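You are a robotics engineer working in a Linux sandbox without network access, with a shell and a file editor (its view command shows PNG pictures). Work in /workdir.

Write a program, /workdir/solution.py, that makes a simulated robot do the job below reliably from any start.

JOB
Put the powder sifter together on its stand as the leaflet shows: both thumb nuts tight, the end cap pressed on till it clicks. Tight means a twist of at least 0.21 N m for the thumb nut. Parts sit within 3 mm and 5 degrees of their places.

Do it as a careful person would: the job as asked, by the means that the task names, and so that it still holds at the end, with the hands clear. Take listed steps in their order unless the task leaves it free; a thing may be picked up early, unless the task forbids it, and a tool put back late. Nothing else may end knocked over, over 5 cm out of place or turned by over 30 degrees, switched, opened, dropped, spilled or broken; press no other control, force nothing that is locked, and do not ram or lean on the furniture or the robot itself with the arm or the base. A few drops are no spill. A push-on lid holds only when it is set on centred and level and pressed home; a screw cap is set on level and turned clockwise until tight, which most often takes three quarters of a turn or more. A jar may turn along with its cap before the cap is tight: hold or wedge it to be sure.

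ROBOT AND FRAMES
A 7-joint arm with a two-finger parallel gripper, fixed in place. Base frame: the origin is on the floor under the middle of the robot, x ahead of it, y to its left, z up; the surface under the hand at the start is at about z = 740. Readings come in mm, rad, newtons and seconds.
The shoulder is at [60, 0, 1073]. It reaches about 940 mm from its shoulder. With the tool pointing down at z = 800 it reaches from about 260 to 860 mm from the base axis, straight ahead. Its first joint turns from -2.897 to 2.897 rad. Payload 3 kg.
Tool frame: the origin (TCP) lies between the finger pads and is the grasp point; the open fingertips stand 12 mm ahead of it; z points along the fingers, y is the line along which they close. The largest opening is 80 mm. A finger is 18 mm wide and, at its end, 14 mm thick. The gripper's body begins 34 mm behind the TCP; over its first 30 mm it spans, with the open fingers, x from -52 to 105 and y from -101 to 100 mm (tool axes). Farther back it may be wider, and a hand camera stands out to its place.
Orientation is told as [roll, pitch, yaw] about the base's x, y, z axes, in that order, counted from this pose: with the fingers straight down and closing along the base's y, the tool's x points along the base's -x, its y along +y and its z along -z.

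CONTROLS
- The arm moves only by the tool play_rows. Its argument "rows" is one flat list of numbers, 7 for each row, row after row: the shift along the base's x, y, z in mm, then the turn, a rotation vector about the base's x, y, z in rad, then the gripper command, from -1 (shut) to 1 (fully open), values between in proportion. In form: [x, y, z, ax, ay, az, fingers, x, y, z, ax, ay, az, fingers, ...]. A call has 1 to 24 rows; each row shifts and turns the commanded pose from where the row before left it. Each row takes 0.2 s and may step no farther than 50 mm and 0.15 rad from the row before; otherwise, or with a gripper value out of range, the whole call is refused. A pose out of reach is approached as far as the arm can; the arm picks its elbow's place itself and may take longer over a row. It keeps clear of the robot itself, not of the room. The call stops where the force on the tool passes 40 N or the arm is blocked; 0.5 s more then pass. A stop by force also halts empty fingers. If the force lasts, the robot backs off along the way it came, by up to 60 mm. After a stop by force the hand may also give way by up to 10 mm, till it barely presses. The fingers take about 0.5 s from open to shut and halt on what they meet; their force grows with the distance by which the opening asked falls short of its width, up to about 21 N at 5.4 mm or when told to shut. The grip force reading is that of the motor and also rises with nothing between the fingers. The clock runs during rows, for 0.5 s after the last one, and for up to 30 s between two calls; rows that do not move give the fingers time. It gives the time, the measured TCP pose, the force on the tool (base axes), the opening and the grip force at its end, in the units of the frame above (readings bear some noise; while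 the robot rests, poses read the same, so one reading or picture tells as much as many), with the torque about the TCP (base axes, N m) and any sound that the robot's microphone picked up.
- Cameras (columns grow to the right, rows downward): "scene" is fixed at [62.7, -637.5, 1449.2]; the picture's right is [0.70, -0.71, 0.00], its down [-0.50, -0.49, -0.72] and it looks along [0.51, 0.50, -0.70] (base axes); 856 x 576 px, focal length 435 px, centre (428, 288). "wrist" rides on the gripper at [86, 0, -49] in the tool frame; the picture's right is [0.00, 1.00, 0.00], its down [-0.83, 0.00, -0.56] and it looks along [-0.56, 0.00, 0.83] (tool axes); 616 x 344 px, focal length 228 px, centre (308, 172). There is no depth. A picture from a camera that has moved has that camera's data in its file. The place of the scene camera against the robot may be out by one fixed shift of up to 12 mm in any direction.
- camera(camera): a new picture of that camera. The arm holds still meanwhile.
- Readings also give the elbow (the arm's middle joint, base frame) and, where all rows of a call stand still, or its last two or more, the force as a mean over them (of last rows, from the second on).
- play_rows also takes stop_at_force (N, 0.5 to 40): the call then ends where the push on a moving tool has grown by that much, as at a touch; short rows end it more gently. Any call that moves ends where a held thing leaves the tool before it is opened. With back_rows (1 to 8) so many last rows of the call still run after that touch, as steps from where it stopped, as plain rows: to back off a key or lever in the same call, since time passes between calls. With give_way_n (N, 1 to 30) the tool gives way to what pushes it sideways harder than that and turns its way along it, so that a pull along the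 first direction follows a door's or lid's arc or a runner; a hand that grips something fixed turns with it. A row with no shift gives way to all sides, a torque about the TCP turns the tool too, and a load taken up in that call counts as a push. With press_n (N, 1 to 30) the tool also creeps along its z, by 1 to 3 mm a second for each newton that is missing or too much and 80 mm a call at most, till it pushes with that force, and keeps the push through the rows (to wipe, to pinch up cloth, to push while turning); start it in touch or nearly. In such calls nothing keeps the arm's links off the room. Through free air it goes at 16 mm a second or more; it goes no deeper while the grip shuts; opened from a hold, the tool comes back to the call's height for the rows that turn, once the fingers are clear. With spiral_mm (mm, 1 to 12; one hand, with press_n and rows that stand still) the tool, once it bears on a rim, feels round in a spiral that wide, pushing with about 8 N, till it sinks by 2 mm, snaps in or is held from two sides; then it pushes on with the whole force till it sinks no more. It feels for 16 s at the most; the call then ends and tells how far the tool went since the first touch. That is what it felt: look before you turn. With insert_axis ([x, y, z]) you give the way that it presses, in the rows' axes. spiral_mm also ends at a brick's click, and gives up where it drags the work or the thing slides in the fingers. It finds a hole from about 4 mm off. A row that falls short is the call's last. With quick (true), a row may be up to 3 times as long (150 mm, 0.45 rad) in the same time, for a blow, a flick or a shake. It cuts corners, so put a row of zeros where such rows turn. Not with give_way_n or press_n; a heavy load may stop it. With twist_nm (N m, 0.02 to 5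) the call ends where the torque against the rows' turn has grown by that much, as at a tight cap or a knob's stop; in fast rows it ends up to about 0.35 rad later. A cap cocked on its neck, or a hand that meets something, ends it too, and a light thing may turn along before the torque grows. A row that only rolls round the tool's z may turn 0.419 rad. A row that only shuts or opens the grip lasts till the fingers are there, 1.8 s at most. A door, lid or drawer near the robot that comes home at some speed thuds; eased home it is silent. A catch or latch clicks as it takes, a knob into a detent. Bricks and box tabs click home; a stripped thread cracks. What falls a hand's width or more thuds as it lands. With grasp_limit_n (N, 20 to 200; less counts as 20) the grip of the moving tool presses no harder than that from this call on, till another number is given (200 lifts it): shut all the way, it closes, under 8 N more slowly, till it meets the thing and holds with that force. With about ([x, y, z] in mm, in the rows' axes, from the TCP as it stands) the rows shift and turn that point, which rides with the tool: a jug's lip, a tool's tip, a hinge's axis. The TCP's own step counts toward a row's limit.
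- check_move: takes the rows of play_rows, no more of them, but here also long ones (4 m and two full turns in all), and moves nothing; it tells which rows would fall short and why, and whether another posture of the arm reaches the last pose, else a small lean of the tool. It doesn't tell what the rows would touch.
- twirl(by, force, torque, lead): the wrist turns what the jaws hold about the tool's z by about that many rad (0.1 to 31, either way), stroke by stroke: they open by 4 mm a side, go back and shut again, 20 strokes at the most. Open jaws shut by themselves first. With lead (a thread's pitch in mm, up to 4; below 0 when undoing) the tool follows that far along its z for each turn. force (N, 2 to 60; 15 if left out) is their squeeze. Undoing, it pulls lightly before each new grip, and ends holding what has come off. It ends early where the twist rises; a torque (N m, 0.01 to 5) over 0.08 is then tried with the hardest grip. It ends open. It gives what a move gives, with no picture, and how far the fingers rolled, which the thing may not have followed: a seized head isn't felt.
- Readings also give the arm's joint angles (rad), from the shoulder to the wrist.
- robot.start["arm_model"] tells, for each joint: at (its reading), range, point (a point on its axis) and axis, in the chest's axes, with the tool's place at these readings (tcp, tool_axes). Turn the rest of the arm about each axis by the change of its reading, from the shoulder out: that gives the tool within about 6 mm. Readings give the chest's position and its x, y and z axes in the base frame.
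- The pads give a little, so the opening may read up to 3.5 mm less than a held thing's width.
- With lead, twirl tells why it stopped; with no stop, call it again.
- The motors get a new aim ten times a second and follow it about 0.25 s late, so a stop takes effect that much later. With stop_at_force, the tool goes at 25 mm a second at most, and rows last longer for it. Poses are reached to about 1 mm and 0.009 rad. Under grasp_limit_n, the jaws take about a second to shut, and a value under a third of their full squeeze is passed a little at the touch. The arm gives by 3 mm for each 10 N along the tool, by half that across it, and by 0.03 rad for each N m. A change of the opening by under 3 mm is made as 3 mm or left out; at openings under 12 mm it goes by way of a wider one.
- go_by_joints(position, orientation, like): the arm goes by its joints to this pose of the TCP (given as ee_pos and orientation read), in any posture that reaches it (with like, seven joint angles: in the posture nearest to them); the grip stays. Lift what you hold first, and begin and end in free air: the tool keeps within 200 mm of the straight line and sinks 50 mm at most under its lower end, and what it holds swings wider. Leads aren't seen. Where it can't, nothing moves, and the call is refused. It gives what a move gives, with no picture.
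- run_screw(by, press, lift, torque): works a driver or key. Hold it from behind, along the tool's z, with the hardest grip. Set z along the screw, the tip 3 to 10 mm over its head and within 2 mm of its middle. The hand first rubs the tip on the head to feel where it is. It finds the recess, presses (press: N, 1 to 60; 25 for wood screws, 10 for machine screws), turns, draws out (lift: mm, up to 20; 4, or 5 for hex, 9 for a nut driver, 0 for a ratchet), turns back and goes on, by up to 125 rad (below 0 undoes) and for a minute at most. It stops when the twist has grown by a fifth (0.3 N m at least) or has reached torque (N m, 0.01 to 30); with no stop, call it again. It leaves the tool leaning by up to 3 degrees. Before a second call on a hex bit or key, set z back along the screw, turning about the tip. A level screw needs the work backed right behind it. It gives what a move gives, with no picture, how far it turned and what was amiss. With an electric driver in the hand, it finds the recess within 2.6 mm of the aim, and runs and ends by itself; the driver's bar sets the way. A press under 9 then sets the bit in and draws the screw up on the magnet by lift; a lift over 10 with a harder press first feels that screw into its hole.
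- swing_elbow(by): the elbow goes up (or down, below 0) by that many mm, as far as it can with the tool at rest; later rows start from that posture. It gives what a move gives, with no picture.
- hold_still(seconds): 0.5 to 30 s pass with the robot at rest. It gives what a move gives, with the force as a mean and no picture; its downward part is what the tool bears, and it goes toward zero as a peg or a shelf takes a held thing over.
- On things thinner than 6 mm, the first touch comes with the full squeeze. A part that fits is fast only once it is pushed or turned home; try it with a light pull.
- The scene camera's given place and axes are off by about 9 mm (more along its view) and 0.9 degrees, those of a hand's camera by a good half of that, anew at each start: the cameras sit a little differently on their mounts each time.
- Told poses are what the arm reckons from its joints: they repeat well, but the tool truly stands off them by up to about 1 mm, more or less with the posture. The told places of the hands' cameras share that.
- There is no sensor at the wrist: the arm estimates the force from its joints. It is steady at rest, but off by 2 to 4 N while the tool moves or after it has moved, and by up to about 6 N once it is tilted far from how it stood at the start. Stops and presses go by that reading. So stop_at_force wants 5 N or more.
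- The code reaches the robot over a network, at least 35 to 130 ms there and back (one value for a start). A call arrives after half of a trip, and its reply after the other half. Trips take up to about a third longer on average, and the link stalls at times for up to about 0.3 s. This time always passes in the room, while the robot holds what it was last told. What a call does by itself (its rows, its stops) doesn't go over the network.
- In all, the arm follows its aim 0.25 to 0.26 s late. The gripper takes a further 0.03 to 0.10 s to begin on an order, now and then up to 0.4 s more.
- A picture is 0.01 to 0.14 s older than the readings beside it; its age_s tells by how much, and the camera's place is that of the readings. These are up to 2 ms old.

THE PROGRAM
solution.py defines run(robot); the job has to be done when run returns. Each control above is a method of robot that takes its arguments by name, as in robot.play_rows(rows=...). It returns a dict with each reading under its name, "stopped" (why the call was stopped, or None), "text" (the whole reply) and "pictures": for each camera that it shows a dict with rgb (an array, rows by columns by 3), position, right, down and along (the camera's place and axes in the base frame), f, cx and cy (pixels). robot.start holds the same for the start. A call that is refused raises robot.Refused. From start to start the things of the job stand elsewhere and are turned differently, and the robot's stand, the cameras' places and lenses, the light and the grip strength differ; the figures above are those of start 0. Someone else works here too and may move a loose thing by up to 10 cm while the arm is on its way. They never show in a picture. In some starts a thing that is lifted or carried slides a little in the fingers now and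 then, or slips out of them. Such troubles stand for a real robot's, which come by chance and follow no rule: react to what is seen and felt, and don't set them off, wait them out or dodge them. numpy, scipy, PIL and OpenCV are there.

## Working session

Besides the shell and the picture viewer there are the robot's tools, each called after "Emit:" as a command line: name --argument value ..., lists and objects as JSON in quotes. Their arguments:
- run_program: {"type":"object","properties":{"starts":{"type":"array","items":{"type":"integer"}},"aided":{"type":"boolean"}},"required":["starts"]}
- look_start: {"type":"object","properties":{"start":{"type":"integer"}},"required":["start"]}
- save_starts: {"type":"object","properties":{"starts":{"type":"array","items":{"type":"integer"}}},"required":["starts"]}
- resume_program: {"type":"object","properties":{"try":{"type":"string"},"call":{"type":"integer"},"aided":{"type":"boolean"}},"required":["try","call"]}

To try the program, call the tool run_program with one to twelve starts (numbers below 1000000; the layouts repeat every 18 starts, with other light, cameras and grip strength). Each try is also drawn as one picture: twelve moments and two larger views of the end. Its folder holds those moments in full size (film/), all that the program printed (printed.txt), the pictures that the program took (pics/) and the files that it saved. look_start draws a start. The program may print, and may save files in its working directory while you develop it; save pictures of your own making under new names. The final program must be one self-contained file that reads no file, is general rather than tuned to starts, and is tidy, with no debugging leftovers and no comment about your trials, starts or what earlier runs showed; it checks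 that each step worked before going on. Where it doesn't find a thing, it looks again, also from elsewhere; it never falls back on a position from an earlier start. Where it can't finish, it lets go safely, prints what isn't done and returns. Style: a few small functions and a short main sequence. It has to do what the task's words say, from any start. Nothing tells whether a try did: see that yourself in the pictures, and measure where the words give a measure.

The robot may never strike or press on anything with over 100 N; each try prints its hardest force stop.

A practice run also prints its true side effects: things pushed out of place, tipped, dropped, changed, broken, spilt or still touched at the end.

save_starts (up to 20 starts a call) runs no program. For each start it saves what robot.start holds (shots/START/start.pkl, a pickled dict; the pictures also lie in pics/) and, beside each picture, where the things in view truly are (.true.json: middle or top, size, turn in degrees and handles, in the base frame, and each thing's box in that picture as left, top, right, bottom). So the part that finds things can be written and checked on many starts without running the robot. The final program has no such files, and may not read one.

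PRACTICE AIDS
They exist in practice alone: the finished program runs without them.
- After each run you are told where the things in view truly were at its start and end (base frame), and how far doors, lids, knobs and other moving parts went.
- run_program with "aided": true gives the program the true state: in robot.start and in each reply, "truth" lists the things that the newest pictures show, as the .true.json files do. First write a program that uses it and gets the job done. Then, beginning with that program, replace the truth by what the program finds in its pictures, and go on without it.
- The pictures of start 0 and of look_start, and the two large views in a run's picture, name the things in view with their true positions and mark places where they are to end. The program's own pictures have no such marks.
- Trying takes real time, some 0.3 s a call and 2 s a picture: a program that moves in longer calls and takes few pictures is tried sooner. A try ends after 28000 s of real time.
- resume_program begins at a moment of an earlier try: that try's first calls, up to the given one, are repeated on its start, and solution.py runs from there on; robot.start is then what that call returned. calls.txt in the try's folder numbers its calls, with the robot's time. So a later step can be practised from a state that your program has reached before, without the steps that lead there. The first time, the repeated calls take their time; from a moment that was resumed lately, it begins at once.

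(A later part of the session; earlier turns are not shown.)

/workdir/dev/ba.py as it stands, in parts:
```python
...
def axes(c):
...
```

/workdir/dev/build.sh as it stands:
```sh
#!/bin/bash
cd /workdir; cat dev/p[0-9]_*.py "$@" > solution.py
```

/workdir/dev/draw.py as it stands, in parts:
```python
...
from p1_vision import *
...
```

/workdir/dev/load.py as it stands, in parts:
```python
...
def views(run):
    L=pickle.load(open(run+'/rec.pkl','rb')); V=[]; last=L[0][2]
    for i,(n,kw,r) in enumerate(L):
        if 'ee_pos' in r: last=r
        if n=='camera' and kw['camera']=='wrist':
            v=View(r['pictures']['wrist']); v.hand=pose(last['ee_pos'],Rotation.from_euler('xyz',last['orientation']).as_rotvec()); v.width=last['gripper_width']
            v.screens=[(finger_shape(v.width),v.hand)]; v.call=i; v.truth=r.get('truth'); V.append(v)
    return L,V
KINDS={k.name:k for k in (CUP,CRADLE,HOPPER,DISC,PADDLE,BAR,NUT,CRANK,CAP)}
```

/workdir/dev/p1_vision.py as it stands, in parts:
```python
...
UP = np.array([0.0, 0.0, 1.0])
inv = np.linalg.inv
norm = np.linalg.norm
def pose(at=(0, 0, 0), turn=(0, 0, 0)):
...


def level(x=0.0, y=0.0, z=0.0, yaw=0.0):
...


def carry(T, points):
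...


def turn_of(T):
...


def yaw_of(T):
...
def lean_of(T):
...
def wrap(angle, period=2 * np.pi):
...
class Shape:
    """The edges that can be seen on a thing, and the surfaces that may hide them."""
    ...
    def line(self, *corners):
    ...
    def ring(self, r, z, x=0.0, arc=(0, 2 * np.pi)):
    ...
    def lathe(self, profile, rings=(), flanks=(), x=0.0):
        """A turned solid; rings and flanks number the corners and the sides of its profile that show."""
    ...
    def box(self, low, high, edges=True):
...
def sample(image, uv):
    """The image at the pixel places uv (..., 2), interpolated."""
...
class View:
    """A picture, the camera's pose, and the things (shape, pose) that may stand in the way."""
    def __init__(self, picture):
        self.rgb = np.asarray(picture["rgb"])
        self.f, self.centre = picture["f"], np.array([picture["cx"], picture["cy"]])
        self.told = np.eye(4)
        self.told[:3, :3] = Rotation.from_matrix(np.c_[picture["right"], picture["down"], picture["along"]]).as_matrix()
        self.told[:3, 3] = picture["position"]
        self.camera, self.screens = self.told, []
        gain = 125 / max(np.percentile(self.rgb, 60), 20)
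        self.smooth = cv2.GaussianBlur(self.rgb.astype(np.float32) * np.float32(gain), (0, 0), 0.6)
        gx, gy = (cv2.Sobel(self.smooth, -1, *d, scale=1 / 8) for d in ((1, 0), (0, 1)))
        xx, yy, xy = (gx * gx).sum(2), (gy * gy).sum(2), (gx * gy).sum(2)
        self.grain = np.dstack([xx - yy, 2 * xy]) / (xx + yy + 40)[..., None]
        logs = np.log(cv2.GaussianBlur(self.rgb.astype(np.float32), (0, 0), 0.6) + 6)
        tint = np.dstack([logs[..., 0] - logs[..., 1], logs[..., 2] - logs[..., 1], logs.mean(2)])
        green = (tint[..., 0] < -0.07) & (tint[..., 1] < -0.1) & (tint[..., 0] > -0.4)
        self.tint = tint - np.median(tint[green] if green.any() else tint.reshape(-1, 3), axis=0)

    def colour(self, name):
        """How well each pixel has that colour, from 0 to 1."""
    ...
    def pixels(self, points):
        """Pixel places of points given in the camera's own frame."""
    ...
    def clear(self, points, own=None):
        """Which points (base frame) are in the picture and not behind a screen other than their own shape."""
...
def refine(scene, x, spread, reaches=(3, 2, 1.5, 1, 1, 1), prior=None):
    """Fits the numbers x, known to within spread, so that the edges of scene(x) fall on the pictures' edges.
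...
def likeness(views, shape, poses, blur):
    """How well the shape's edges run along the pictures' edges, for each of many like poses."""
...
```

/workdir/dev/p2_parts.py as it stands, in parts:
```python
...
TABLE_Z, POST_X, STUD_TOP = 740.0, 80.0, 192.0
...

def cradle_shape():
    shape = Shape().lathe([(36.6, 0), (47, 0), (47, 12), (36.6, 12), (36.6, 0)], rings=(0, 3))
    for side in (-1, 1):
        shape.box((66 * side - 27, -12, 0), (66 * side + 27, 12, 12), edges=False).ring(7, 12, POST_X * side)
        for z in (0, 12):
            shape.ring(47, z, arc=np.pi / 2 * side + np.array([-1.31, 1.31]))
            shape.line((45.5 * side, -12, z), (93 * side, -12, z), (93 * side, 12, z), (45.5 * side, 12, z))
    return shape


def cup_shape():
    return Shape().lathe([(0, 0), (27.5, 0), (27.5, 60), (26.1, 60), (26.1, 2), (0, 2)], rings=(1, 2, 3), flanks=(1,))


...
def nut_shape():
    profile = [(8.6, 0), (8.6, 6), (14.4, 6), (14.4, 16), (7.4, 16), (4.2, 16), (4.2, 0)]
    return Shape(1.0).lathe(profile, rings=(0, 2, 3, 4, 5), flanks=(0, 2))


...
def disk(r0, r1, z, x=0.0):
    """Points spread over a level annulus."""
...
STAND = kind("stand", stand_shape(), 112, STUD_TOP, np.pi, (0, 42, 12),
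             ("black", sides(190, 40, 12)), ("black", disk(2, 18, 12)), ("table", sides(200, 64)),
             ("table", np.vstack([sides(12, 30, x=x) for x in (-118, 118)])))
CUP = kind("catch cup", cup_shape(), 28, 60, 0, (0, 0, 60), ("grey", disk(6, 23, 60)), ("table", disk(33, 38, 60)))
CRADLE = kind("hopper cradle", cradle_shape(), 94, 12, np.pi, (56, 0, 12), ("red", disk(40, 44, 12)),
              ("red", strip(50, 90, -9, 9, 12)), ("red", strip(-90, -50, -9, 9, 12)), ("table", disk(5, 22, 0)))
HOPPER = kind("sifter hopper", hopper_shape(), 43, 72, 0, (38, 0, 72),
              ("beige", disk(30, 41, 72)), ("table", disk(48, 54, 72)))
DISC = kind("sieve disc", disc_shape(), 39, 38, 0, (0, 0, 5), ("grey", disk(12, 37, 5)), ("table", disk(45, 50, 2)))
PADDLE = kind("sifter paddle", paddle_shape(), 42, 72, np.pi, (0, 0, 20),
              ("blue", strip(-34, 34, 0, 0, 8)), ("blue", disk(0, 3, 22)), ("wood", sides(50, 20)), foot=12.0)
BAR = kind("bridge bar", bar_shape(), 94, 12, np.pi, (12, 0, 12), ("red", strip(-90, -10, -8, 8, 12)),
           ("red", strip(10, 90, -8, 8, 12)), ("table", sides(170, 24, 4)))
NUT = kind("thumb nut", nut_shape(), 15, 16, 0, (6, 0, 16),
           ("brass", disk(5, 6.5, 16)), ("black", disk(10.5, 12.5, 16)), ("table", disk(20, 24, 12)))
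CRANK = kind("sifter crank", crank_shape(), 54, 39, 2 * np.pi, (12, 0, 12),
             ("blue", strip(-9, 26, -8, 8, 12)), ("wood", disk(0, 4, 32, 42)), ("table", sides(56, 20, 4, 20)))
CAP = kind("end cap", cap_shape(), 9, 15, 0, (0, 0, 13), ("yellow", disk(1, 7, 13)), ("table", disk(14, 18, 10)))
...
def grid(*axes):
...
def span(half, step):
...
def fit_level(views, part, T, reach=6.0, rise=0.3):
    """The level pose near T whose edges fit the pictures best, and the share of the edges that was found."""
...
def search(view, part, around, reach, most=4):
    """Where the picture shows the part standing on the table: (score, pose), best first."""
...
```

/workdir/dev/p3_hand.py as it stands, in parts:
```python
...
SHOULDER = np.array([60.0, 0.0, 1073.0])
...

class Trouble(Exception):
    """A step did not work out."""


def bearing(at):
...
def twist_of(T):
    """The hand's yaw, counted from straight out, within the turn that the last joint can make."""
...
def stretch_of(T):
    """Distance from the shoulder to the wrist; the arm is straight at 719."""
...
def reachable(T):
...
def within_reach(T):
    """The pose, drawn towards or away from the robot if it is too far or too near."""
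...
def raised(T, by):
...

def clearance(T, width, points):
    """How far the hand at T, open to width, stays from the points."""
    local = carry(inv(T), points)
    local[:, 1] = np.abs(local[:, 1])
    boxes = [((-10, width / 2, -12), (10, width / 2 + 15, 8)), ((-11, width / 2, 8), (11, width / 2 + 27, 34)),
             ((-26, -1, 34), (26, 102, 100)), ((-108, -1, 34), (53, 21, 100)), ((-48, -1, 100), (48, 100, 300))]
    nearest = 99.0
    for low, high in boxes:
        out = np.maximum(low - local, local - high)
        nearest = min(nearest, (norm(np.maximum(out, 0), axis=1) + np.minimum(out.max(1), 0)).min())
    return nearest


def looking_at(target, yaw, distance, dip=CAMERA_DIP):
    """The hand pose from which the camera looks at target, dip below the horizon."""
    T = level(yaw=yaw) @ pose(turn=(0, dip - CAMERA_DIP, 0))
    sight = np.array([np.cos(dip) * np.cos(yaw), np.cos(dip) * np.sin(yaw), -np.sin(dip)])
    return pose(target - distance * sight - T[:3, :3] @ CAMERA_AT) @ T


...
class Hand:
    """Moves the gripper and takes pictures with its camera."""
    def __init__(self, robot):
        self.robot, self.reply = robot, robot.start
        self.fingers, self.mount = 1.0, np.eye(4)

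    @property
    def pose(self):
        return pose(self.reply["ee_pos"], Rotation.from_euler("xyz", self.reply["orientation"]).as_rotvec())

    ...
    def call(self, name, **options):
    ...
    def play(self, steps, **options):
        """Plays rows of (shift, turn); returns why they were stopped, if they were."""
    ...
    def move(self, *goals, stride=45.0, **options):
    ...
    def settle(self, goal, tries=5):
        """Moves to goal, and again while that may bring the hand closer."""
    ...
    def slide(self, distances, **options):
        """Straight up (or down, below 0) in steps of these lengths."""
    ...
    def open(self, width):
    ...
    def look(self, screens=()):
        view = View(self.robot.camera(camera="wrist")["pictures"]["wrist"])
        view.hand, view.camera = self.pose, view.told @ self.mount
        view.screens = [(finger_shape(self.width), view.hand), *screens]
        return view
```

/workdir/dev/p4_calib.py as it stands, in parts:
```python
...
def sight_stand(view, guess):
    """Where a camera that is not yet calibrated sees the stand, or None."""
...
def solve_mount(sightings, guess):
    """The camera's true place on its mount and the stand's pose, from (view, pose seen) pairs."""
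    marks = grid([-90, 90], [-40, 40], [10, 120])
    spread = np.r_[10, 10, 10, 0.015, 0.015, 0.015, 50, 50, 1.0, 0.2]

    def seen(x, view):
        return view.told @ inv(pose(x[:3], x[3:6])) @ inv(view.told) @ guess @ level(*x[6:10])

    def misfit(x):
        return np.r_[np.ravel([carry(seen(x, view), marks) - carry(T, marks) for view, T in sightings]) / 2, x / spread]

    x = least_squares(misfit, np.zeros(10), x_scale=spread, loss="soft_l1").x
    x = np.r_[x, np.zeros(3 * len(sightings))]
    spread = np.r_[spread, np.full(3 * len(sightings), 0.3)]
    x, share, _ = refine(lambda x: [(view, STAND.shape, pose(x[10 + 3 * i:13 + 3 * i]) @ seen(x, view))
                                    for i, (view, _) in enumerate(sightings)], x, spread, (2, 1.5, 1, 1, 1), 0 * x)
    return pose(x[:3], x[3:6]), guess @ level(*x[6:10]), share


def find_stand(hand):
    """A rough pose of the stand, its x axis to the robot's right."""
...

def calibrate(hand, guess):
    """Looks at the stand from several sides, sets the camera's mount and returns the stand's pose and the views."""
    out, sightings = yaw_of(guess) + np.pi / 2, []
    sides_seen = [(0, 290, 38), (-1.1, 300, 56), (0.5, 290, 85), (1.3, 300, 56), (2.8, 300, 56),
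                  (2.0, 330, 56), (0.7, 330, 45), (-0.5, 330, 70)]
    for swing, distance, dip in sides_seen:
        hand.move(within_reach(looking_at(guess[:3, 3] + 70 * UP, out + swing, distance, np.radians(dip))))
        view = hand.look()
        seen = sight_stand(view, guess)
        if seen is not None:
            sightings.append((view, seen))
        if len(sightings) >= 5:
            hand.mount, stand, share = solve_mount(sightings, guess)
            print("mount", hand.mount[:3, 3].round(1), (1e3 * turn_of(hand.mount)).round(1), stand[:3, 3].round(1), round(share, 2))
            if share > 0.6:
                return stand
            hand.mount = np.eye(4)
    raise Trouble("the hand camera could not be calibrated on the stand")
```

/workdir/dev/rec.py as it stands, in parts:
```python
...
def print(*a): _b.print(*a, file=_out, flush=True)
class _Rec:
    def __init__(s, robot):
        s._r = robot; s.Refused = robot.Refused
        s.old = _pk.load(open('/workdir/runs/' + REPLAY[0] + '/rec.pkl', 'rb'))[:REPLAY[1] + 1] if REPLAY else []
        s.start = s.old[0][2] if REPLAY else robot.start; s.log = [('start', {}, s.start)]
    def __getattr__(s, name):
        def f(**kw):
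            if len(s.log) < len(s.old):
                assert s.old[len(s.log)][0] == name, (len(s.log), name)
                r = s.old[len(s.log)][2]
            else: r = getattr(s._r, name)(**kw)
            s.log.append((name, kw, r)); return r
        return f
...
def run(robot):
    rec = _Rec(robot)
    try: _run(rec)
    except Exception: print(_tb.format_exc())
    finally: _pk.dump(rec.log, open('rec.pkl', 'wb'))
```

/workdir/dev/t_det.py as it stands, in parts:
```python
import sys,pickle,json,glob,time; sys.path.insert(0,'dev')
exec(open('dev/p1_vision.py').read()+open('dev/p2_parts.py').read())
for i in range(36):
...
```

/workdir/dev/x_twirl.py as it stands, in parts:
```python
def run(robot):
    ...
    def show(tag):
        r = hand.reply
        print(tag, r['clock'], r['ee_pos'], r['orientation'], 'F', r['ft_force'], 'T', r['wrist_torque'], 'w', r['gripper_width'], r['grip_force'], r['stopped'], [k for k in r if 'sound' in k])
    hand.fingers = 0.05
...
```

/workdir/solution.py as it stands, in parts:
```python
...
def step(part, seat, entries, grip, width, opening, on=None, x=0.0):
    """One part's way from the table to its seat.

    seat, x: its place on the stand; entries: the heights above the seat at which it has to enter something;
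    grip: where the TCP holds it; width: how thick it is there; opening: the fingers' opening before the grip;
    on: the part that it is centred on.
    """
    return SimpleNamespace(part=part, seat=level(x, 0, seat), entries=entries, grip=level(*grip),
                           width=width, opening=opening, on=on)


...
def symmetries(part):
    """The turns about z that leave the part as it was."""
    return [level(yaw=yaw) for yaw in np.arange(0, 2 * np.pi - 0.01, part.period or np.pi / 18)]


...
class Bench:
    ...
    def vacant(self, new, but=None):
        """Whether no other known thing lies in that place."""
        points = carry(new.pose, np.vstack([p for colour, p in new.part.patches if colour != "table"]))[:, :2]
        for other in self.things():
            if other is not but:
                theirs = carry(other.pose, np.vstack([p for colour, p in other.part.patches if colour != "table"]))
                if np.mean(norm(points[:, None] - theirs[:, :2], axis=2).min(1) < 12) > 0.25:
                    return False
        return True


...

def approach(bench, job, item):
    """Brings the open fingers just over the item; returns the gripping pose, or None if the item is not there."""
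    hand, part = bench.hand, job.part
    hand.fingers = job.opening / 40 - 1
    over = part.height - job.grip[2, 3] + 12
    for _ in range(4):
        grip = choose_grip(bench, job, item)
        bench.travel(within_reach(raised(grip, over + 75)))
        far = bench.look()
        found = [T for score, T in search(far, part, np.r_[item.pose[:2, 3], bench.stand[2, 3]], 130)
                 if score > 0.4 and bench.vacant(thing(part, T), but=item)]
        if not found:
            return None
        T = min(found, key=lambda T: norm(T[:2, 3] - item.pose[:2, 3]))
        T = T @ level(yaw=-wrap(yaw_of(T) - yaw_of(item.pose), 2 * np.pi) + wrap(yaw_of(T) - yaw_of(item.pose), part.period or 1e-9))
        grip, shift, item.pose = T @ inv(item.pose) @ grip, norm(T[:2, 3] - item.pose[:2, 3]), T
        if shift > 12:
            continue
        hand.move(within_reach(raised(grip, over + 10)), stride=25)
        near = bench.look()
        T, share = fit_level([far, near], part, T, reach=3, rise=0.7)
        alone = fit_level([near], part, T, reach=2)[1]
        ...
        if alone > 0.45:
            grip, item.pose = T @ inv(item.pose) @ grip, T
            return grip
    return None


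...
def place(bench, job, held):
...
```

View /tmp/m.jpg

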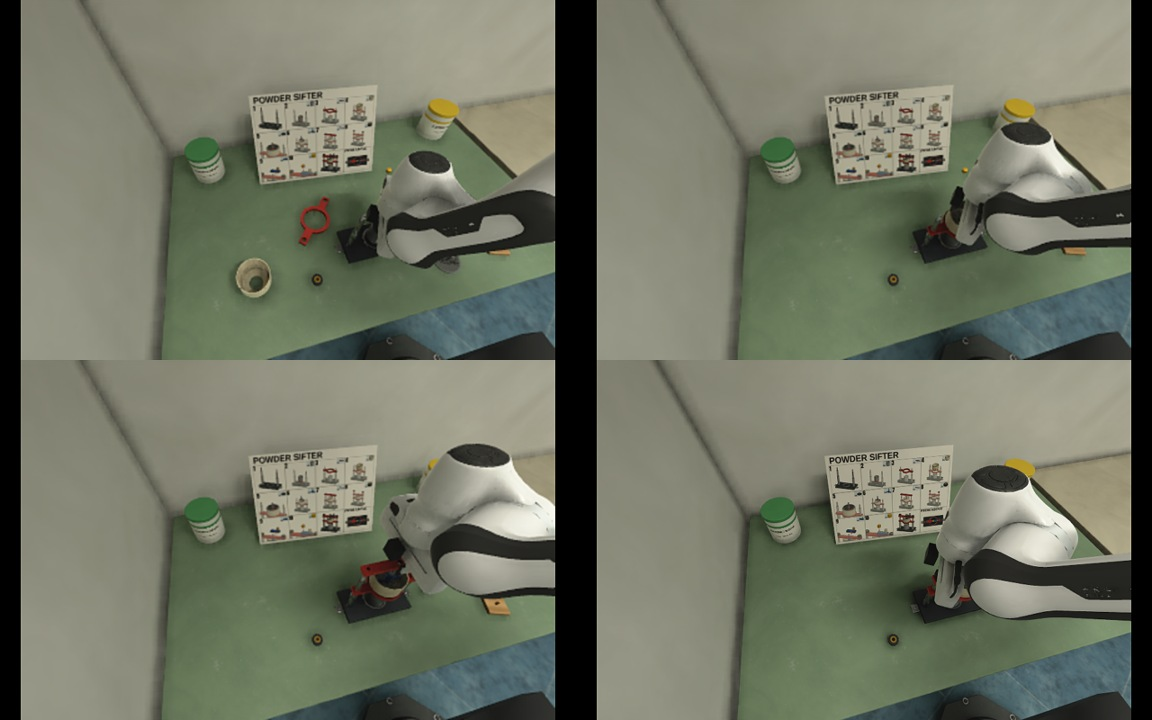

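```bash
cd /workdir && python3 - <<'EOF'
import re
p=open('dev/p2_parts.py').read()
old=p[p.index('def cradle_shape'):p.index('def cup_shape')]
new='''def cradle_shape():
    shape = Shape().lathe([(37.4, 0), (47, 0), (47, 12), (37.7, 12), (36.7, 10.9), (36.7, 1)], rings=(0, 3, 4))
    for side in (-1, 1):
        shape.box((66 * side - 27, -11.7, 0.4), (66 * side + 27, 11.7, 11.6), edges=False).ring(7.4, 11.6, POST_X * side)
        for z, rounded in ((0, 0.4), (12, 11.6)):
            shape.ring(47, z, arc=np.pi / 2 * side + np.array([-1.31, 1.31]))
            shape.line(*[(x * side, y, rounded) for x, y in ((45.5, -11.7), (92.7, -11.7), (92.7, 11.7), (45.5, 11.7))])
    return shape


'''
p=p.replace(old,new)
p=p.replace("profile = [(8.6, 0), (8.6, 6), (14.4, 6), (14.4, 16), (7.4, 16), (4.2, 16), (4.2, 0)]","profile = [(8.4, 0), (8.4, 5.6), (14.5, 5.6), (14.2, 16), (7.3, 16), (4.3, 16), (4.3, 0)]")
open('dev/p2_parts.py','w').write(p)

p=open('dev/p1_vision.py').read()
p=p.replace('''        self.told = np.eye(4)
        self.told[:3, :3] = Rotation.from_matrix(np.c_[picture["right"], picture["down"], picture["along"]]).as_matrix()
        self.told[:3, 3] = picture["position"]
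        self.camera, self.screens = self.told, []
''','''        axes = Rotation.from_matrix(np.c_[picture["right"], picture["down"], picture["along"]])
        self.camera, self.screens = pose(picture["position"], axes.as_rotvec()), []
''')
open('dev/p1_vision.py','w').write(p)

p=open('dev/p3_hand.py').read()
old=p[p.index('def clearance'):p.index('def looking_at')]
new='''def gaps(T, width, points):
    """How far the points stay from the fingertips, fingers, body, camera and neck of the hand, and from the wrist."""
    local = carry(inv(T), points)
    local[:, 1] = np.abs(local[:, 1])
    boxes = [((-10, width / 2, -12), (10, width / 2 + 15, 8)), ((-11, width / 2, 8), (11, width / 2 + 27, 34)),
             ((-26, -1, 34), (26, 102, 100)), ((-108, -1, 34), (53, 21, 100)), ((-48, -1, 100), (48, 100, 260))]
    found = []
    for low, high in boxes:
        out = np.maximum(low - local, local - high)
        found.append((norm(np.maximum(out, 0), axis=1) + np.minimum(out.max(1), 0)).min())
    up = T[:3, 2]
    left = np.cross(SHOULDER - T[:3, 3], up)
    left /= norm(left)
    back = np.cross(up, left)
    offset = points - T[:3, 3] - 207 * up - 88 * back
    for way, first, last in ((left, -10, 85), (0.84 * back + 0.54 * up, 0, 200)):
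        offset -= np.outer(np.clip(offset @ way, first, last), way)
    return np.r_[found, norm(offset, axis=1).min() - 50]


def awkwardness(T, width, points):
    """A cost for holding the hand at T: it grows near the points and near the ends of the arm's range."""
    if not reachable(T):
        return np.inf
    short = np.maximum((7, 10, 16, 16, 16, 20) - gaps(T, width, points), 0)
    return (short ** 2).sum() + 3 * (twist_of(T) - 0.5) ** 2 + max(stretch_of(T) - 690, 0)


'''
p=p.replace(old,new)
p=p.replace('''class Trouble(Exception):
    """A step did not work out."""
''','''class Trouble(Exception):
    """Something did not work out."""
''')
p=p.replace('''        self.fingers, self.mount = 1.0, np.eye(4)
''','''        self.fingers = 1.0
        self.mount = inv(self.pose) @ View(robot.start["pictures"]["wrist"]).camera
''')
p=p.replace("view.hand, view.camera = self.pose, view.told @ self.mount","view.hand, view.camera = self.pose, self.pose @ self.mount")
open('dev/p3_hand.py','w').write(p)

p=open('dev/p4_calib.py').read()
p=p.replace("return view.told @ inv(pose(x[:3], x[3:6])) @ inv(view.told) @ guess","return view.camera @ inv(pose(x[:3], x[3:6])) @ inv(view.camera) @ guess")
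p=p.replace('''"""The camera's true place on its mount and the stand's pose''','''"""How the camera sits off its told place, and the stand's pose''')
old=p[p.index('def calibrate'):]
new='''def calibrate(hand, guess):
    """Looks at the stand from several sides, corrects the camera's mount and returns the stand's pose and the views."""
    out, sightings = yaw_of(guess) + np.pi / 2, []
    sides_seen = [(0, 290, 38), (-1.1, 300, 56), (0.5, 290, 85), (1.3, 300, 56), (2.8, 300, 56),
                  (2.0, 330, 56), (0.7, 330, 45), (-0.5, 330, 70)]
    for swing, distance, dip in sides_seen:
        hand.move(within_reach(looking_at(guess[:3, 3] + 70 * UP, out + swing, distance, np.radians(dip))))
        view = hand.look()
        seen = sight_stand(view, guess)
        if seen is not None:
            sightings.append((view, seen))
        if len(sightings) >= 5:
            error, stand, share = solve_mount(sightings, guess)
            note("mount", error[:3, 3], 1e3 * turn_of(error), stand[:3, 3], np.degrees(yaw_of(stand)), share)
            if share > 0.6:
                hand.mount = hand.mount @ error
                for view, _ in sightings:
                    view.camera = view.camera @ error
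                return stand, [view for view, _ in sightings]
    raise Trouble("the hand camera could not be calibrated on the stand")
'''
p=p.replace(old,new)
open('dev/p4_calib.py','w').write(p)
EOF
cat > dev/p5_job.py <<'EOF'


# ---------------------------------------------------------------- the leaflet's steps

def step(part, seat, entries, grip, width, opening, on=None, x=0.0, proud=0.0):
    """One part's way from the table to its seat.

    seat, x: its place on the stand; entries: the heights above the seat at which it has to enter something;
    grip: where the TCP holds it; width: what the opening reads then; opening: the opening before the grip;
    on: the part that it is centred on; proud: how far it stays above its seat till it is turned or pressed home.
    """
    return SimpleNamespace(part=part, seat=level(x, 0, seat), entries=entries, grip=np.array(grip, float),
                           width=width, opening=opening, on=on, proud=proud)


STEPS = [
    step(CUP, 12, (6,), (0, 0, 50), 53.5, 76),
    step(CRADLE, 105, (87, 59.5), (0, 41.8, 14), 10.5, 30),
    step(HOPPER, 88, (13.5,), (0, 42, 64), 3.5, 24, on=CRADLE),
    step(DISC, 120, (40,), (0, 0, 30), 7.8, 26),
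    step(PADDLE, 125, (33,), (0, 0, 51.5), 9, 28, on=DISC),
    step(BAR, 164.5, (32.5, 27.5, 24, 12), (0, 0, 14), 23.8, 44),
    step(NUT, 176.5, (15.5,), (0, 0, 16), 28, 46, x=-POST_X, proud=8),
    step(NUT, 176.5, (15.5,), (0, 0, 16), 28, 46, x=POST_X, proud=8),
    step(CRANK, 177, (20, 11.5), (42, 0, 30), 15.5, 34, on=BAR),
    step(CAP, 189, (8,), (0, 0, 14), 17.5, 36, on=PADDLE, proud=3),
]


def symmetries(part):
    """The turns about z that leave the part as it was."""
    return [level(yaw=yaw) for yaw in np.arange(0, 2 * np.pi - 0.01, part.period or np.pi / 12)]


def grips(job):
    """The hand's poses, in the part's frame, in which it can hold the part, each with a cost."""
    yaws = np.arange(24) * np.pi / 12 if job.part in (PADDLE, CRANK) else (0, np.pi)
    turns = symmetries(job.part) if job.grip[1] or not job.part.period else [np.eye(4)]
    shifts = (0, -25, 25, -50, 50) if job.part is BAR else (0,)
    for shift, yaw, lean in grid(shifts, yaws, np.radians([0, -7, 7, -14, 14, -21, 21, -28, 28])):
        grip = level(*job.grip + (shift, 0, 8 * abs(lean)), yaw) @ pose(turn=(0, lean, 0))
        yield from ((turn @ grip, abs(shift) + 150 * abs(lean)) for turn in turns)


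# ---------------------------------------------------------------- what lies where

# Where the camera looks when it searches the table: x and y from the stand, and the turn from straight on.
OUTLOOKS = [(-290, 20, 0), (0, 20, 0), (290, 20, 0), (330, 90, 2.0), (0, 110, 2.9), (-330, 90, -1.2),
            (-250, -110, 1.2), (0, -120, 0.4), (250, -110, -1.0)]


def thing(part, T):
    return SimpleNamespace(part=part, pose=T)


def footprint(item):
    return carry(item.pose, np.vstack([points for colour, points in item.part.patches if colour != "table"]))[:, :2]


def far_side(views, stand):
    """Points on whatever bounds the bare table behind the stand: the leaning leaflet, the tubs, the wall."""
    xs, ys = span(640, 10), np.arange(190, 620, 5)
    spots = carry(stand, grid(xs, ys, [0]))
    bare = np.max([sample(v.colour("table"), v.pixels(carry(inv(v.camera), spots))) for v in views], axis=0)
    covered = ((bare < 0.5).reshape(len(xs), len(ys)) | (ys > 500)).astype(np.uint8)
    feet = ys[cv2.morphologyEx(covered, cv2.MORPH_OPEN, np.ones((5, 21))).argmax(1)]
    return carry(stand, [(x, y + 0.55 * z, z) for x, y in zip(xs, feet) for z in range(0, 280, 10)])


class Bench:
    """What is known of the stand, the parts on it, the things around it and the load in the hand."""

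    def __init__(self, hand):
        self.hand, self.loose, self.built, self.load = hand, [], [], None
        self.stand, views = calibrate(hand, find_stand(hand))
        self.backdrop = far_side(views + self.survey(), self.stand)

    def fixed(self):
        return [thing(STAND, self.stand), *self.built]

    def obstacles(self, but=None):
        return np.vstack([carry(t.pose, t.part.cloud) for t in self.fixed() + self.loose if t is not but])

    def surroundings(self, at, but=None):
        """The points that a hand coming straight down to that place has to keep clear of."""
        points = self.obstacles(but)
        table = disk(50, 110, self.stand[2, 3]) + (*at[:2], 0)
        points = np.vstack([self.backdrop, table] + [points - drop * UP for drop in range(0, 200, 40)])
        return points[(norm(points[:, :2] - at[:2], axis=1) < 270) & (points[:, 2] > max(at[2] - 60, TABLE_Z - 5))]

    def vacant(self, new, but=None):
        """Whether no other known thing lies in that place."""
        return all(np.mean(norm(footprint(new)[:, None] - footprint(other), axis=2).min(1) < 12) < 0.25
                   for other in self.fixed() + self.loose if other is not but)

    def look(self):
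        carried = [thing(self.load.part, self.hand.pose @ self.load.held)] if self.load else []
        return self.hand.look([(t.part.shape, t.pose) for t in self.fixed() + carried])

    def travel(self, goal):
        """To goal, over the top of everything."""
        start, points = self.hand.pose, self.obstacles()
        a, b = start[:2, 3], goal[:2, 3]
        share = np.clip((points[:, :2] - a) @ (b - a) / max(norm(b - a) ** 2, 1), 0, 1)
        near = norm(points[:, :2] - a - np.outer(share, b - a), axis=1) < 160
        below = max(-self.load.held[2, 3] + 5, 15) if self.load else 15
        height = max(points[near, 2].max(initial=TABLE_Z + 90) + 25 + below, goal[2, 3])
        way = [within_reach(raised(T, max(height - T[2, 3], 0))) for T in (start, goal)]
        stopped = self.hand.move(*way, goal, stride=40)
        if stopped:
            raise Trouble(f"the arm was stopped on its way ({stopped})")

    def survey(self):
        """Looks over the table, from as many sides as it takes to see all the parts that are not yet fitted."""
        wanted = [job.part for job in STEPS[len(self.built):]]
        views, found, out = [], [], yaw_of(self.stand) + np.pi / 2
        self.hand.fingers = 1.0
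        for x, y, swing in OUTLOOKS:
            self.travel(within_reach(looking_at(carry(self.stand, (x, y, 0)), out + swing, 400, np.radians(72))))
            views.append(self.look())
            found += [(score, thing(part, T)) for part in {p.name: p for p in wanted}.values()
                      for score, T in search(views[-1], part, self.stand[:3, 3], 620) if score > 0.25]
            self.loose, sure = [], 0
            for score, new in sorted(found, key=lambda f: -f[0]):
                if sum(t.part is new.part for t in self.loose) < sum(p is new.part for p in wanted) and self.vacant(new):
                    new.score = score
                    self.loose.append(new)
                    sure += score > 0.5
            if len(views) >= 3 and sure == len(wanted):
                break
        note("survey", len(views), *[f"{t.part.name.split()[-1]}{t.pose[:2, 3].round()}{t.score:.2f}" for t in self.loose])
        return views

    def spot(self, view, item):
        """Finds the item in the picture, where it was or where someone may have put it; tells whether it is there."""
        around = np.r_[item.pose[:2, 3], self.stand[2, 3]]
        found = [T for score, T in search(view, item.part, around, 130)
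                 if score > 0.4 and self.vacant(thing(item.part, T), but=item)]
        if found:
            T = min(found, key=lambda T: norm(T[:2, 3] - around[:2]))
            turned = wrap(yaw_of(T) - yaw_of(item.pose), item.part.period) if item.part.period else 0.0
            item.pose = level(*T[:3, 3], yaw_of(item.pose) + turned)
        return bool(found)


# ---------------------------------------------------------------- picking up

def seating(job, held, seat, points):
    """The least awkward hand pose that seats a part which lies at held in the hand, and its cost."""
    options = [seat @ turn @ inv(held) for turn in symmetries(job.part)]
    return min(((T, awkwardness(T, job.width + 10, points)) for T in options), key=lambda option: option[1])


def choose_grip(bench, job, item):
    """The hand's pose in the item's frame that is the least awkward both on the table and at the seat."""
    seat = bench.stand @ job.seat
    here = bench.surroundings(carry(item.pose, job.grip * UP), but=item)
    there = bench.surroundings(carry(seat, job.grip * UP))
    costs = sorted(((cost + awkwardness(item.pose @ grip, job.opening, here), grip) for grip, cost in grips(job)),
                   key=lambda c: c[0])
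    cost, grip = min(((cost + seating(job, inv(grip), seat, there)[1], grip) for cost, grip in costs[:24]),
                     key=lambda c: c[0])
    note("  grip", cost, "gaps", gaps(item.pose @ grip, job.opening, here), "twist", twist_of(item.pose @ grip), "lean", np.degrees(lean_of(grip)), "stretch", stretch_of(item.pose @ grip))
    if cost == np.inf or gaps(item.pose @ grip, job.opening, here).min() < -3:
        raise Trouble(f"the hand cannot get at the {job.part.name}")
    return grip


def approach(bench, job, item):
    """Brings the open fingers just over the item and returns the pose in which to grip it."""
    hand, part = bench.hand, job.part
    hand.fingers = job.opening / 40 - 1
    over = part.height - job.grip[2] + 12
    for _ in range(4):
        grip, planned = choose_grip(bench, job, item), item.pose
        bench.travel(within_reach(raised(planned @ grip, over + 75)))
        far = bench.look()
        if not bench.spot(far, item):
            break
        if norm(carry(item.pose, part.cloud) - carry(planned, part.cloud), axis=1).max() > 8:
            note("  MOVED", item.pose[:3, 3] - planned[:3, 3])
            continue
        hand.move(within_reach(raised(item.pose @ grip, over + 10)), stride=25)
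        near = bench.look()
        T = fit_level([far, near], part, item.pose, reach=3, rise=0.7)[0]
        share = fit_level([near], part, T, reach=2)[1]
        note("  approach", T[:3, 3] - planned[:3, 3], T[:3, 3], share)
        if share > 0.45:
            item.pose = T
            return T @ grip
    raise Trouble(f"the {part.name} is not where it was seen")


def check_load(bench):
    """Takes a picture and finds how the load lies in the fingers now; returns the picture."""
    hand, load = bench.hand, bench.load
    if hand.width < load.width - 2:
        note("  EMPTY", hand.width, hand.pose[:3, 3], hand.reply["stopped"])
        bench.look()
        bench.load = None
        raise Trouble(f"the {load.part.name} is not in the fingers")
    view = bench.look()

    def fit(held, spread):
        x, share, _ = refine(lambda x: [(view, load.part.shape, view.hand @ pose(x[:3], x[3:]) @ held)], np.zeros(6), spread)
        return pose(x[:3], x[3:]) @ held, share

    steady, share = fit(load.held, (0.7, 0.4, 0.15, 0.002, 0.002, 0.01))
    slides = [pose((x, 0, z), (0, pitch, 0)) @ load.held for x, z, pitch in grid(span(9, 1), span(9, 1), span(0.3, 0.03))]
    slid = slides[likeness([view], load.part.shape, view.hand @ np.array(slides), 1.5).argmax()]
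    slid, better = fit(slid, (2, 0.4, 2, 0.005, 0.05, 0.02))
    note("  held", *[v for T in (steady, slid) for v in ((T @ inv(load.held))[:3, 3], np.degrees(turn_of(T @ inv(load.held))))], share, better, hand.width, "SLID" if better > share + 0.1 else "")
    load.held = slid if better > share + 0.1 else steady
    return view


def pick(bench, job):
    """Takes the part off the table."""
    hand, part = bench.hand, job.part
    item = next((t for t in bench.loose if t.part is part), None)
    if item is None:
        raise Trouble(f"the {part.name} is not to be seen")
    grip = approach(bench, job, item)
    hand.settle(raised(grip, hand.pose[2, 3] - grip[2, 3]), tries=3)
    if hand.slide([(grip[2, 3] - hand.pose[2, 3]) / 8] * 8, stop_at_force=10):
        raise Trouble(f"the fingers met something over the {part.name}")
    hand.open(0)
    held = pose((0, (inv(grip) @ hand.pose)[1, 3], 0)) @ inv(hand.pose) @ item.pose
    bench.load = SimpleNamespace(part=part, width=job.width, held=held, home=item.pose)
    bench.loose = [t for t in bench.loose if t is not item]
    check_load(bench)
    hand.slide([5, 10, 10, 10])
    check_load(bench)


# ---------------------------------------------------------------- seating

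# Offsets that are tried in turn when a part does not go in.
NUDGES = [(0, 0), (0, 0), (1, 0), (-1, 0), (0, 1), (0, -1), (1.4, 1.4), (-1.4, -1.4), (1.4, -1.4), (-1.4, 1.4)]


def sight_seat(bench, job, view):
    """The part's seat as this picture shows it, and the shift by which the picture is off."""
    drift, share, _ = refine(lambda x: [(view, t.part.shape, pose(x) @ t.pose) for t in bench.fixed()], np.zeros(3), (1, 1, 0.3))
    seat = pose(drift) @ bench.stand @ job.seat
    note("  drift", drift, share)
    for base in (t for t in bench.built if t.part is job.on):
        x, share, _ = refine(lambda x: [(view, base.part.shape, pose(drift + (*x, 0)) @ base.pose)], np.zeros(2), (0.5, 0.5))
        seat[:2, 3] = base.pose[:2, 3] + drift[:2] + x
        note("  base", x, share, (inv(bench.stand) @ seat)[:2, 3])
    return seat, drift


def lower(hand, height, entries):
    """Lets the hand down by a little more than height, slowly past the entries, till it meets something."""
    steps = []
    while height > -3:
        steps.append(-1.0 if any(-2.5 < height - entry < 3 for entry in entries) else -2.5)
        height += steps[-1]
    return hand.slide(steps, stop_at_force=6)


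def insert(bench, job):
    """Carries the load to its seat and lets it down there; returns the seat."""
    hand, load = bench.hand, bench.load
    seat = bench.stand @ job.seat
    goal, cost = seating(job, load.held, seat, bench.surroundings(carry(seat, job.grip * UP)))
    note("  seating", cost, gaps(goal, job.width + 10, bench.surroundings(carry(seat, job.grip * UP))), twist_of(goal))
    turn, height = inv(seat) @ goal @ load.held, job.entries[0]
    bench.travel(raised(goal, height + 12))
    for nudge in NUDGES:
        seat = sight_seat(bench, job, check_load(bench))[0]
        hand.settle(seat @ pose((*nudge, height + 4)) @ turn @ inv(load.held))
        off = inv(seat) @ hand.pose @ load.held
        stopped = lower(hand, off[2, 3], (*job.entries, job.proud))
        note("  lowered", off[:3, 3], (inv(seat) @ hand.pose @ load.held)[:3, 3], hand.force, (stopped or "no stop")[:50])
        check_load(bench)
        off = inv(seat) @ hand.pose @ load.held
        if off[2, 3] < job.proud + 2.5 and norm(off[:2, 3]) < 2.5 and lean_of(off) < 0.06:
            return seat @ turn
        note("  BLOCKED", off[:3, 3], np.degrees(lean_of(off)))
        height = min(off[2, 3] + job.part.radius * lean_of(off), job.entries[0] + 3)
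        hand.slide([2, 3, 3])
    raise Trouble(f"the {job.part.name} does not go into its place")


def release(bench, job):
    bench.hand.open(job.width + 10)
    bench.load = None


def confirm(bench, job, seat):
    """Draws the hand back and checks in a picture that the part sits in its place."""
    bench.hand.slide([5, 10, 15])
    view = bench.look()
    drift = sight_seat(bench, job, view)[1]
    T, share = fit_level([view], job.part, seat, reach=3, rise=0.7)
    off = inv(pose(drift) @ bench.stand @ job.seat) @ T
    note("  rests", off[:3, 3], np.degrees(wrap(yaw_of(off), job.part.period or 1e-9)), share)
    bench.built.append(thing(job.part, pose(-drift) @ T))


def upright_over(bench, seat, height):
    """Sets the hand upright on the seat's axis, the TCP that far above the seat."""
    hand = bench.hand
    hand.settle(level(*seat[:2, 3], seat[2, 3] + height, yaw_of(hand.pose)))


def tighten(bench, job, seat):
    """Runs the nut down its stud and turns it till the hardest grip slips."""
    hand = bench.hand
    hand.open(42)
    upright_over(bench, seat, job.proud + job.grip[2])
    for by in (31, 11, 6, 6):
        reply = hand.call("twirl", by=by, torque=0.21, lead=1.25)
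        note("  twirl", reply["fingers rolled"], reply["strokes"], reply["stopped"], hand.pose[:3, 3] - seat[:3, 3], reply["orientation"])
        if reply["stopped"]:
            break
    hand.settle(level(*seat[:2, 3], seat[2, 3] + job.grip[2], bearing(seat[:3, 3]) + 1.2))
    hand.open(0)
    twists, widths = [hand.reply["wrist_torque"][2]], []
    for _ in range(12):
        hand.play([np.r_[0, 0, 0, 0, 0, -0.07]])
        twists.append(hand.reply["wrist_torque"][2])
        widths.append(hand.width)
    note("  twists", twists, widths, hand.reply["grip_force"])
    hand.open(42)


def press(bench, job, seat):
    """Presses the cap home with the shut fingertips."""
    hand = bench.hand
    hand.slide([5, 10, 10])
    bench.look()
    hand.fingers = -1.0
    upright_over(bench, seat, job.proud + job.part.height + 12 + 6)
    note("  touch", hand.slide([-1.5] * 10, stop_at_force=6), hand.pose[:3, 3] - seat[:3, 3], hand.force)
    for force in (10, 15, 20, 25, 30):
        hand.slide([0] * 5, press_n=force)
        note("  press", force, hand.pose[:3, 3] - seat[:3, 3], hand.force, {k: v for k, v in hand.reply.items() if "sound" in k or "heard" in k})
        if "click" in hand.reply["text"]:
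            note(hand.reply["text"])
            break
    hand.slide([3, 5])
    hand.open(60)


def put_back(bench):
    """Sets the load down where it came from, and lifts the open hand clear."""
    hand, load = bench.hand, bench.load
    if load and hand.width > load.width - 2:
        bench.travel(raised(load.home @ inv(load.held), 25))
        lower(hand, 25, (0,))
    hand.open(max(hand.width, load.width + 12 if load else 0))
    bench.load = None
    hand.slide([10, 20, 30])


def fit_part(bench, job):
    """One step of the leaflet, tried again after a fresh look round if something goes amiss."""
    for attempt in range(4):
        try:
            pick(bench, job)
            seat = insert(bench, job)
            break
        except Trouble as trouble:
            note("TROUBLE", trouble)
            put_back(bench)
            if attempt == 3:
                raise
            bench.survey()
    release(bench, job)
    if job.part is NUT:
        tighten(bench, job, seat)
    if job.part is CAP:
        press(bench, job, seat)
    confirm(bench, job, seat)


def run(robot):
    bench = Bench(Hand(robot))
    for job in STEPS:
        note(job.part.name)
        fit_part(bench, job)
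    bench.hand.slide([30, 30, 30])
    note("DONE")
EOF
python3 - <<'EOF'
p=open('/workdir/dev/rec.py').read()
p=p.replace("class _Rec:","""_recs = []
def note(*a):
    def f(v):
        if isinstance(v, (float, np.floating)): return f'{v:.2f}'
        if isinstance(v, (np.ndarray, list)): return '[' + ' '.join(f'{x:.1f}' if isinstance(v, np.ndarray) else f'{x:g}' for x in v) + ']'
        return str(v)
    print(f'{len(_recs[0].log) - 1:3d}' if _recs else '', *map(f, a))
class _Rec:""").replace("rec = _Rec(robot)","rec = _Rec(robot); _recs.append(rec)")
open('/workdir/dev/rec.py','w').write(p)
p=open('/workdir/dev/load.py').read()
p=p.replace("v.screens=","v.told=v.camera; v.screens=")
p+='''def note(*a):
    def f(v):
        if isinstance(v, (float, np.floating)): return f'{v:.2f}'
        if isinstance(v, (np.ndarray, list)): return '[' + ' '.join(f'{x:.1f}' if isinstance(v, np.ndarray) else f'{x:g}' for x in v) + ']'
        return str(v)
    print(*map(f,a))
'''
open('/workdir/dev/load.py','w').write(p)
EOF
grep -n "in (PADDLE" dev/p5_job.py; python3 -c "
from types import SimpleNamespace as S; import numpy as np
a=S(name='a',x=np.zeros(3)); b=S(name='b',x=np.zeros(3)); print(a in (b,a))"
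```

```text
37:    yaws = np.arange(24) * np.pi / 12 if job.part in (PADDLE, CRANK) else (0, np.pi)
True
```

```bash
cd /workdir && cat > dev/plan_test.py <<'EOF'
exec(open('dev/load.py').read())
lay=pickle.load(open('dev/layouts.pkl','rb'))
_note=note; note=lambda *a: None
for s in range(18):
    S,things=lay[s]
    b=Bench.__new__(Bench); b.stand=S; b.built=[]; b.loose=[]; b.load=None
    b.backdrop=carry(S,[(x,(265 if -300<x<180 else 330 if abs(x)>420 else 500)+.55*z,z) for x in span(640,10) for z in range(0,280,10)])
    for t in things:
        if t['name'] in KINDS:
            k=KINDS[t['name']]; T=level(*t['centre'][:2],740+k.foot,np.radians(t['yaw']))
            if k is CRANK: T=T@level(-21,0,0)
            b.loose.append(thing(k,T))
    out=[]; t0=time.time()
    for job in STEPS:
        item=next(t for t in b.loose if t.part is job.part)
        try:
            g=choose_grip(b,job,item); T=item.pose@g
            gp=gaps(T,job.opening,b.surroundings(carry(item.pose,job.grip*UP),but=item))
            seat=S@job.seat; pts=b.surroundings(carry(seat,job.grip*UP)); G,c=seating(job,inv(g),seat,pts); g2=gaps(G,job.width+10,pts)
            if lean_of(g)>0.01 or gp.min()<8 or g2[1:].min()<6 or s==0: out.append(f"{job.part.name.split()[-1]} L{np.degrees(lean_of(g)):.0f} {gp.clip(-99,99).round().astype(int)} seat{g2.clip(-99,99).round().astype(int)}")
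        except Trouble as e: out.append(str(e).upper())
        b.loose=[t for t in b.loose if t is not item]; b.built.append(thing(job.part,S@job.seat))
    print(s,round(time.time()-t0,1),' | '.join(out))
EOF
python3 dev/plan_test.py
```

```text
0 11.3 cup L0 [38 58 46 70 37 99] seat[32 49 34 10 15 69] | cradle L0 [ 7 22 48 48 77 63] seat[35 55 48 14 40 97] | hopper L0 [99 99 75 99 87 99] seat[23 43 47 20 66 99] | disc L0 [27 39 51 64 65 99] seat[15  4 24 24 58 99] | paddle L0 [79 84 89 89 99 99] seat[10 25 22 49 84 99] | bar L7 [12 22 12 43 41 28] seat[10 13 17 17 83 99] | nut L0 [12 24 37 50 57 99] seat[ 8 18 34 30 99 99] | nut L14 [12 23 26 25 20 22] seat[ 6 19 32 36 98 99] | crank L7 [18 34 56 49 76 29] seat[12 28 42 40 99 99] | cap L0 [16 22 39 48 27 46] seat[ 3 19 27 26 92 99]
1 10.0 cradle L14 [ 8 21 41 24 64 35] seat[35 54 32 14 16 99] | disc L0 [27 39 42 21 23 17] seat[15  4 24 24 58 99] | bar L7 [12 22 43 43 78 31] seat[10 14 17 17 83 99]
2 12.0 cradle L7 [ 8 22  9 36 39 36] seat[35 55 42 14 28 86] | disc L0 [27 39 53 54 69 29] seat[15  4 24 24 58 99] | nut L14 [12 24 21 23 17 30] seat[ 6 19 36 36 99 99] | nut L14 [12 23 25 24 19 24] seat[ 6 19 31 36 97 99]
3 12.4 cradle L7 [ 7 22 46 42 56 39] seat[35 55 41 14 28 95] | disc L0 [27 39 48 31 30 47] seat[15  4 24 24 58 99]
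4 13.3 cradle L14 [ 7 22  4 36 29 17] seat[35 54 32 17 16 99] | disc L0 [27 38 33 33 18 99] seat[15  4 24 24 58 99] | bar L7 [13 22 43 33 70 25] seat[10 13 17 17 83 99] | cap L21 [17 21 39 10 48 24] seat[ 3 16 36 33 90 99]
5 11.7 cradle L21 [ 8 22 16 30 20 19] seat[35 51 21 15  6 99] | disc L0 [27 39 63 60 78 99] seat[15  4 24 24 58 99] | cap L21 [17 21 38 10 41 22] seat[ 3 16 36 33 90 99]
6 13.3 cradle L0 [ 7 22 46 48 78 46] seat[35 55 48 14 40 97] | disc L7 [28 39 30 59 32 22] seat[15  3 22 16 53 99] | nut L7 [12 24 38 38 37 22] seat[ 6 19 35 35 99 99]
7 12.4 cradle L14 [ 7 21 14 36 47 55] seat[35 54 32 17 16 83] | disc L0 [27 39 31 57 69 99] seat[15  4 24 24 58 99] | nut L21 [10 23 26 17 31 31] seat[ 8 20 32 36 98 99]
8 12.3 cradle L0 [ 7 22 48 48 70 40] seat[35 55 48 14 40 99] | disc L0 [27 39 52 64 99 99] seat[15  4 24 24 58 99] | nut L7 [12 17 16 27 44 23] seat[ 5 19 28 35 94 99] | crank L7 [18 36 12 36 35 23] seat[16 30 43 36 99 99]
9 15.2 cradle L0 [ 7 22 23 48 43 68] seat[35 55 48 14 40 99] | disc L0 [27 39 51 61 51 28] seat[15  4 24 24 58 99] | cap L7 [16 22 46 43 69 22] seat[ 3 20 32 31 97 99]
10 16.3 cradle L21 [ 8 22  7 30 14 10] seat[35 51 21 16  6 85] | hopper L14 [99 99 99 99 99 80] seat[23 42 29 25 47 99] | disc L0 [27 39 64 64 73 99] seat[15  4 24 24 58 99] | nut L14 [10 20 36 11 31 88] seat[ 6 19 27 36 93 99] | nut L21 [ 9 23 27  4 33 99] seat[ 7 20 36 36 99 99] | crank L7 [18 38 34 26 27 16] seat[ 9 26 42 41 99 99]
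11 12.5 cradle L14 [ 8 22 43 23 56 35] seat[35 54 32 17 16 90] | disc L0 [27 39 23 58 19 17] seat[15  4 24 24 58 99] | nut L14 [12 24 32 15 27 30] seat[ 6 19 36 36 99 99]
12 13.2 cradle L7 [ 7 22 46 36 74 99] seat[35 55 42 14 28 99] | disc L0 [27 39 64 64 99 99] seat[15  4 24 24 58 99] | nut L14 [12 23 24 15 20 27] seat[ 6 19 31 36 97 99] | crank L7 [18 38 62 23 63 31] seat[12 28 43 40 99 99] | cap L21 [ 5 20 15  6 19 99] seat[ 3 16 36 33 90 99]
13 13.7 cradle L0 [ 7 22 45 48 68 46] seat[35 55 48 14 40 91] | disc L0 [27 39 51 64 66 99] seat[15  4 24 24 58 99] | cap L14 [16 21 36  9 30 99] seat[ 3 20 20 16 82 99]
14 13.0 cradle L0 [ 7 22 27 19 24 75] seat[35 55 48 14 40 92] | disc L0 [27 39 64 56 78 99] seat[15  4 24 24 58 99]
15 14.5 cradle L0 [ 7 14 26 35 30 44] seat[35 55 48 14 40 95] | disc L0 [27 39 31 59 48 19] seat[15  4 24 24 58 99] | bar L21 [12 18 13 32 19 99] seat[10 14 20 15 66 99] | nut L7 [12 24 22 21 33 22] seat[ 5 19 28 35 94 99] | THE HAND CANNOT GET AT THE SIFTER CRANKTraceback (most recent call last):
  File "/workdir/dev/plan_test.py", line 17, in <module>
    g=choose_grip(b,job,item); T=item.pose@g
  File "<string>", line 851, in choose_grip
  File "<string>", line 851, in <genexpr>
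  File "<string>", line 520, in awkwardness
  File "<string>", line 505, in gaps
    return umr_minimum(a, axis, None, out, keepdims, initial, where)
ValueError: zero-size array to reduction operation minimum which has no identity
```

```bash
cd /workdir && python3 - <<'EOF'
p=open('dev/p3_hand.py').read()
p=p.replace("np.minimum(out.max(1), 0)).min())","np.minimum(out.max(1), 0)).min(initial=99))").replace("norm(offset, axis=1).min() - 50]","norm(offset, axis=1).min(initial=149) - 50]")
open('dev/p3_hand.py','w').write(p)
EOF
cat > dev/x_survey.py <<'EOF'

def run(robot):
    b = Bench(Hand(robot))
    import pickle
    pickle.dump(dict(stand=b.stand, backdrop=b.backdrop, mount=b.hand.mount, loose=[(t.part.name, t.pose, t.score) for t in b.loose]), open('bench.pkl', 'wb'))
EOF
dev/build.sh dev/x_survey.py dev/rec.py
```

```text
(no output)
```

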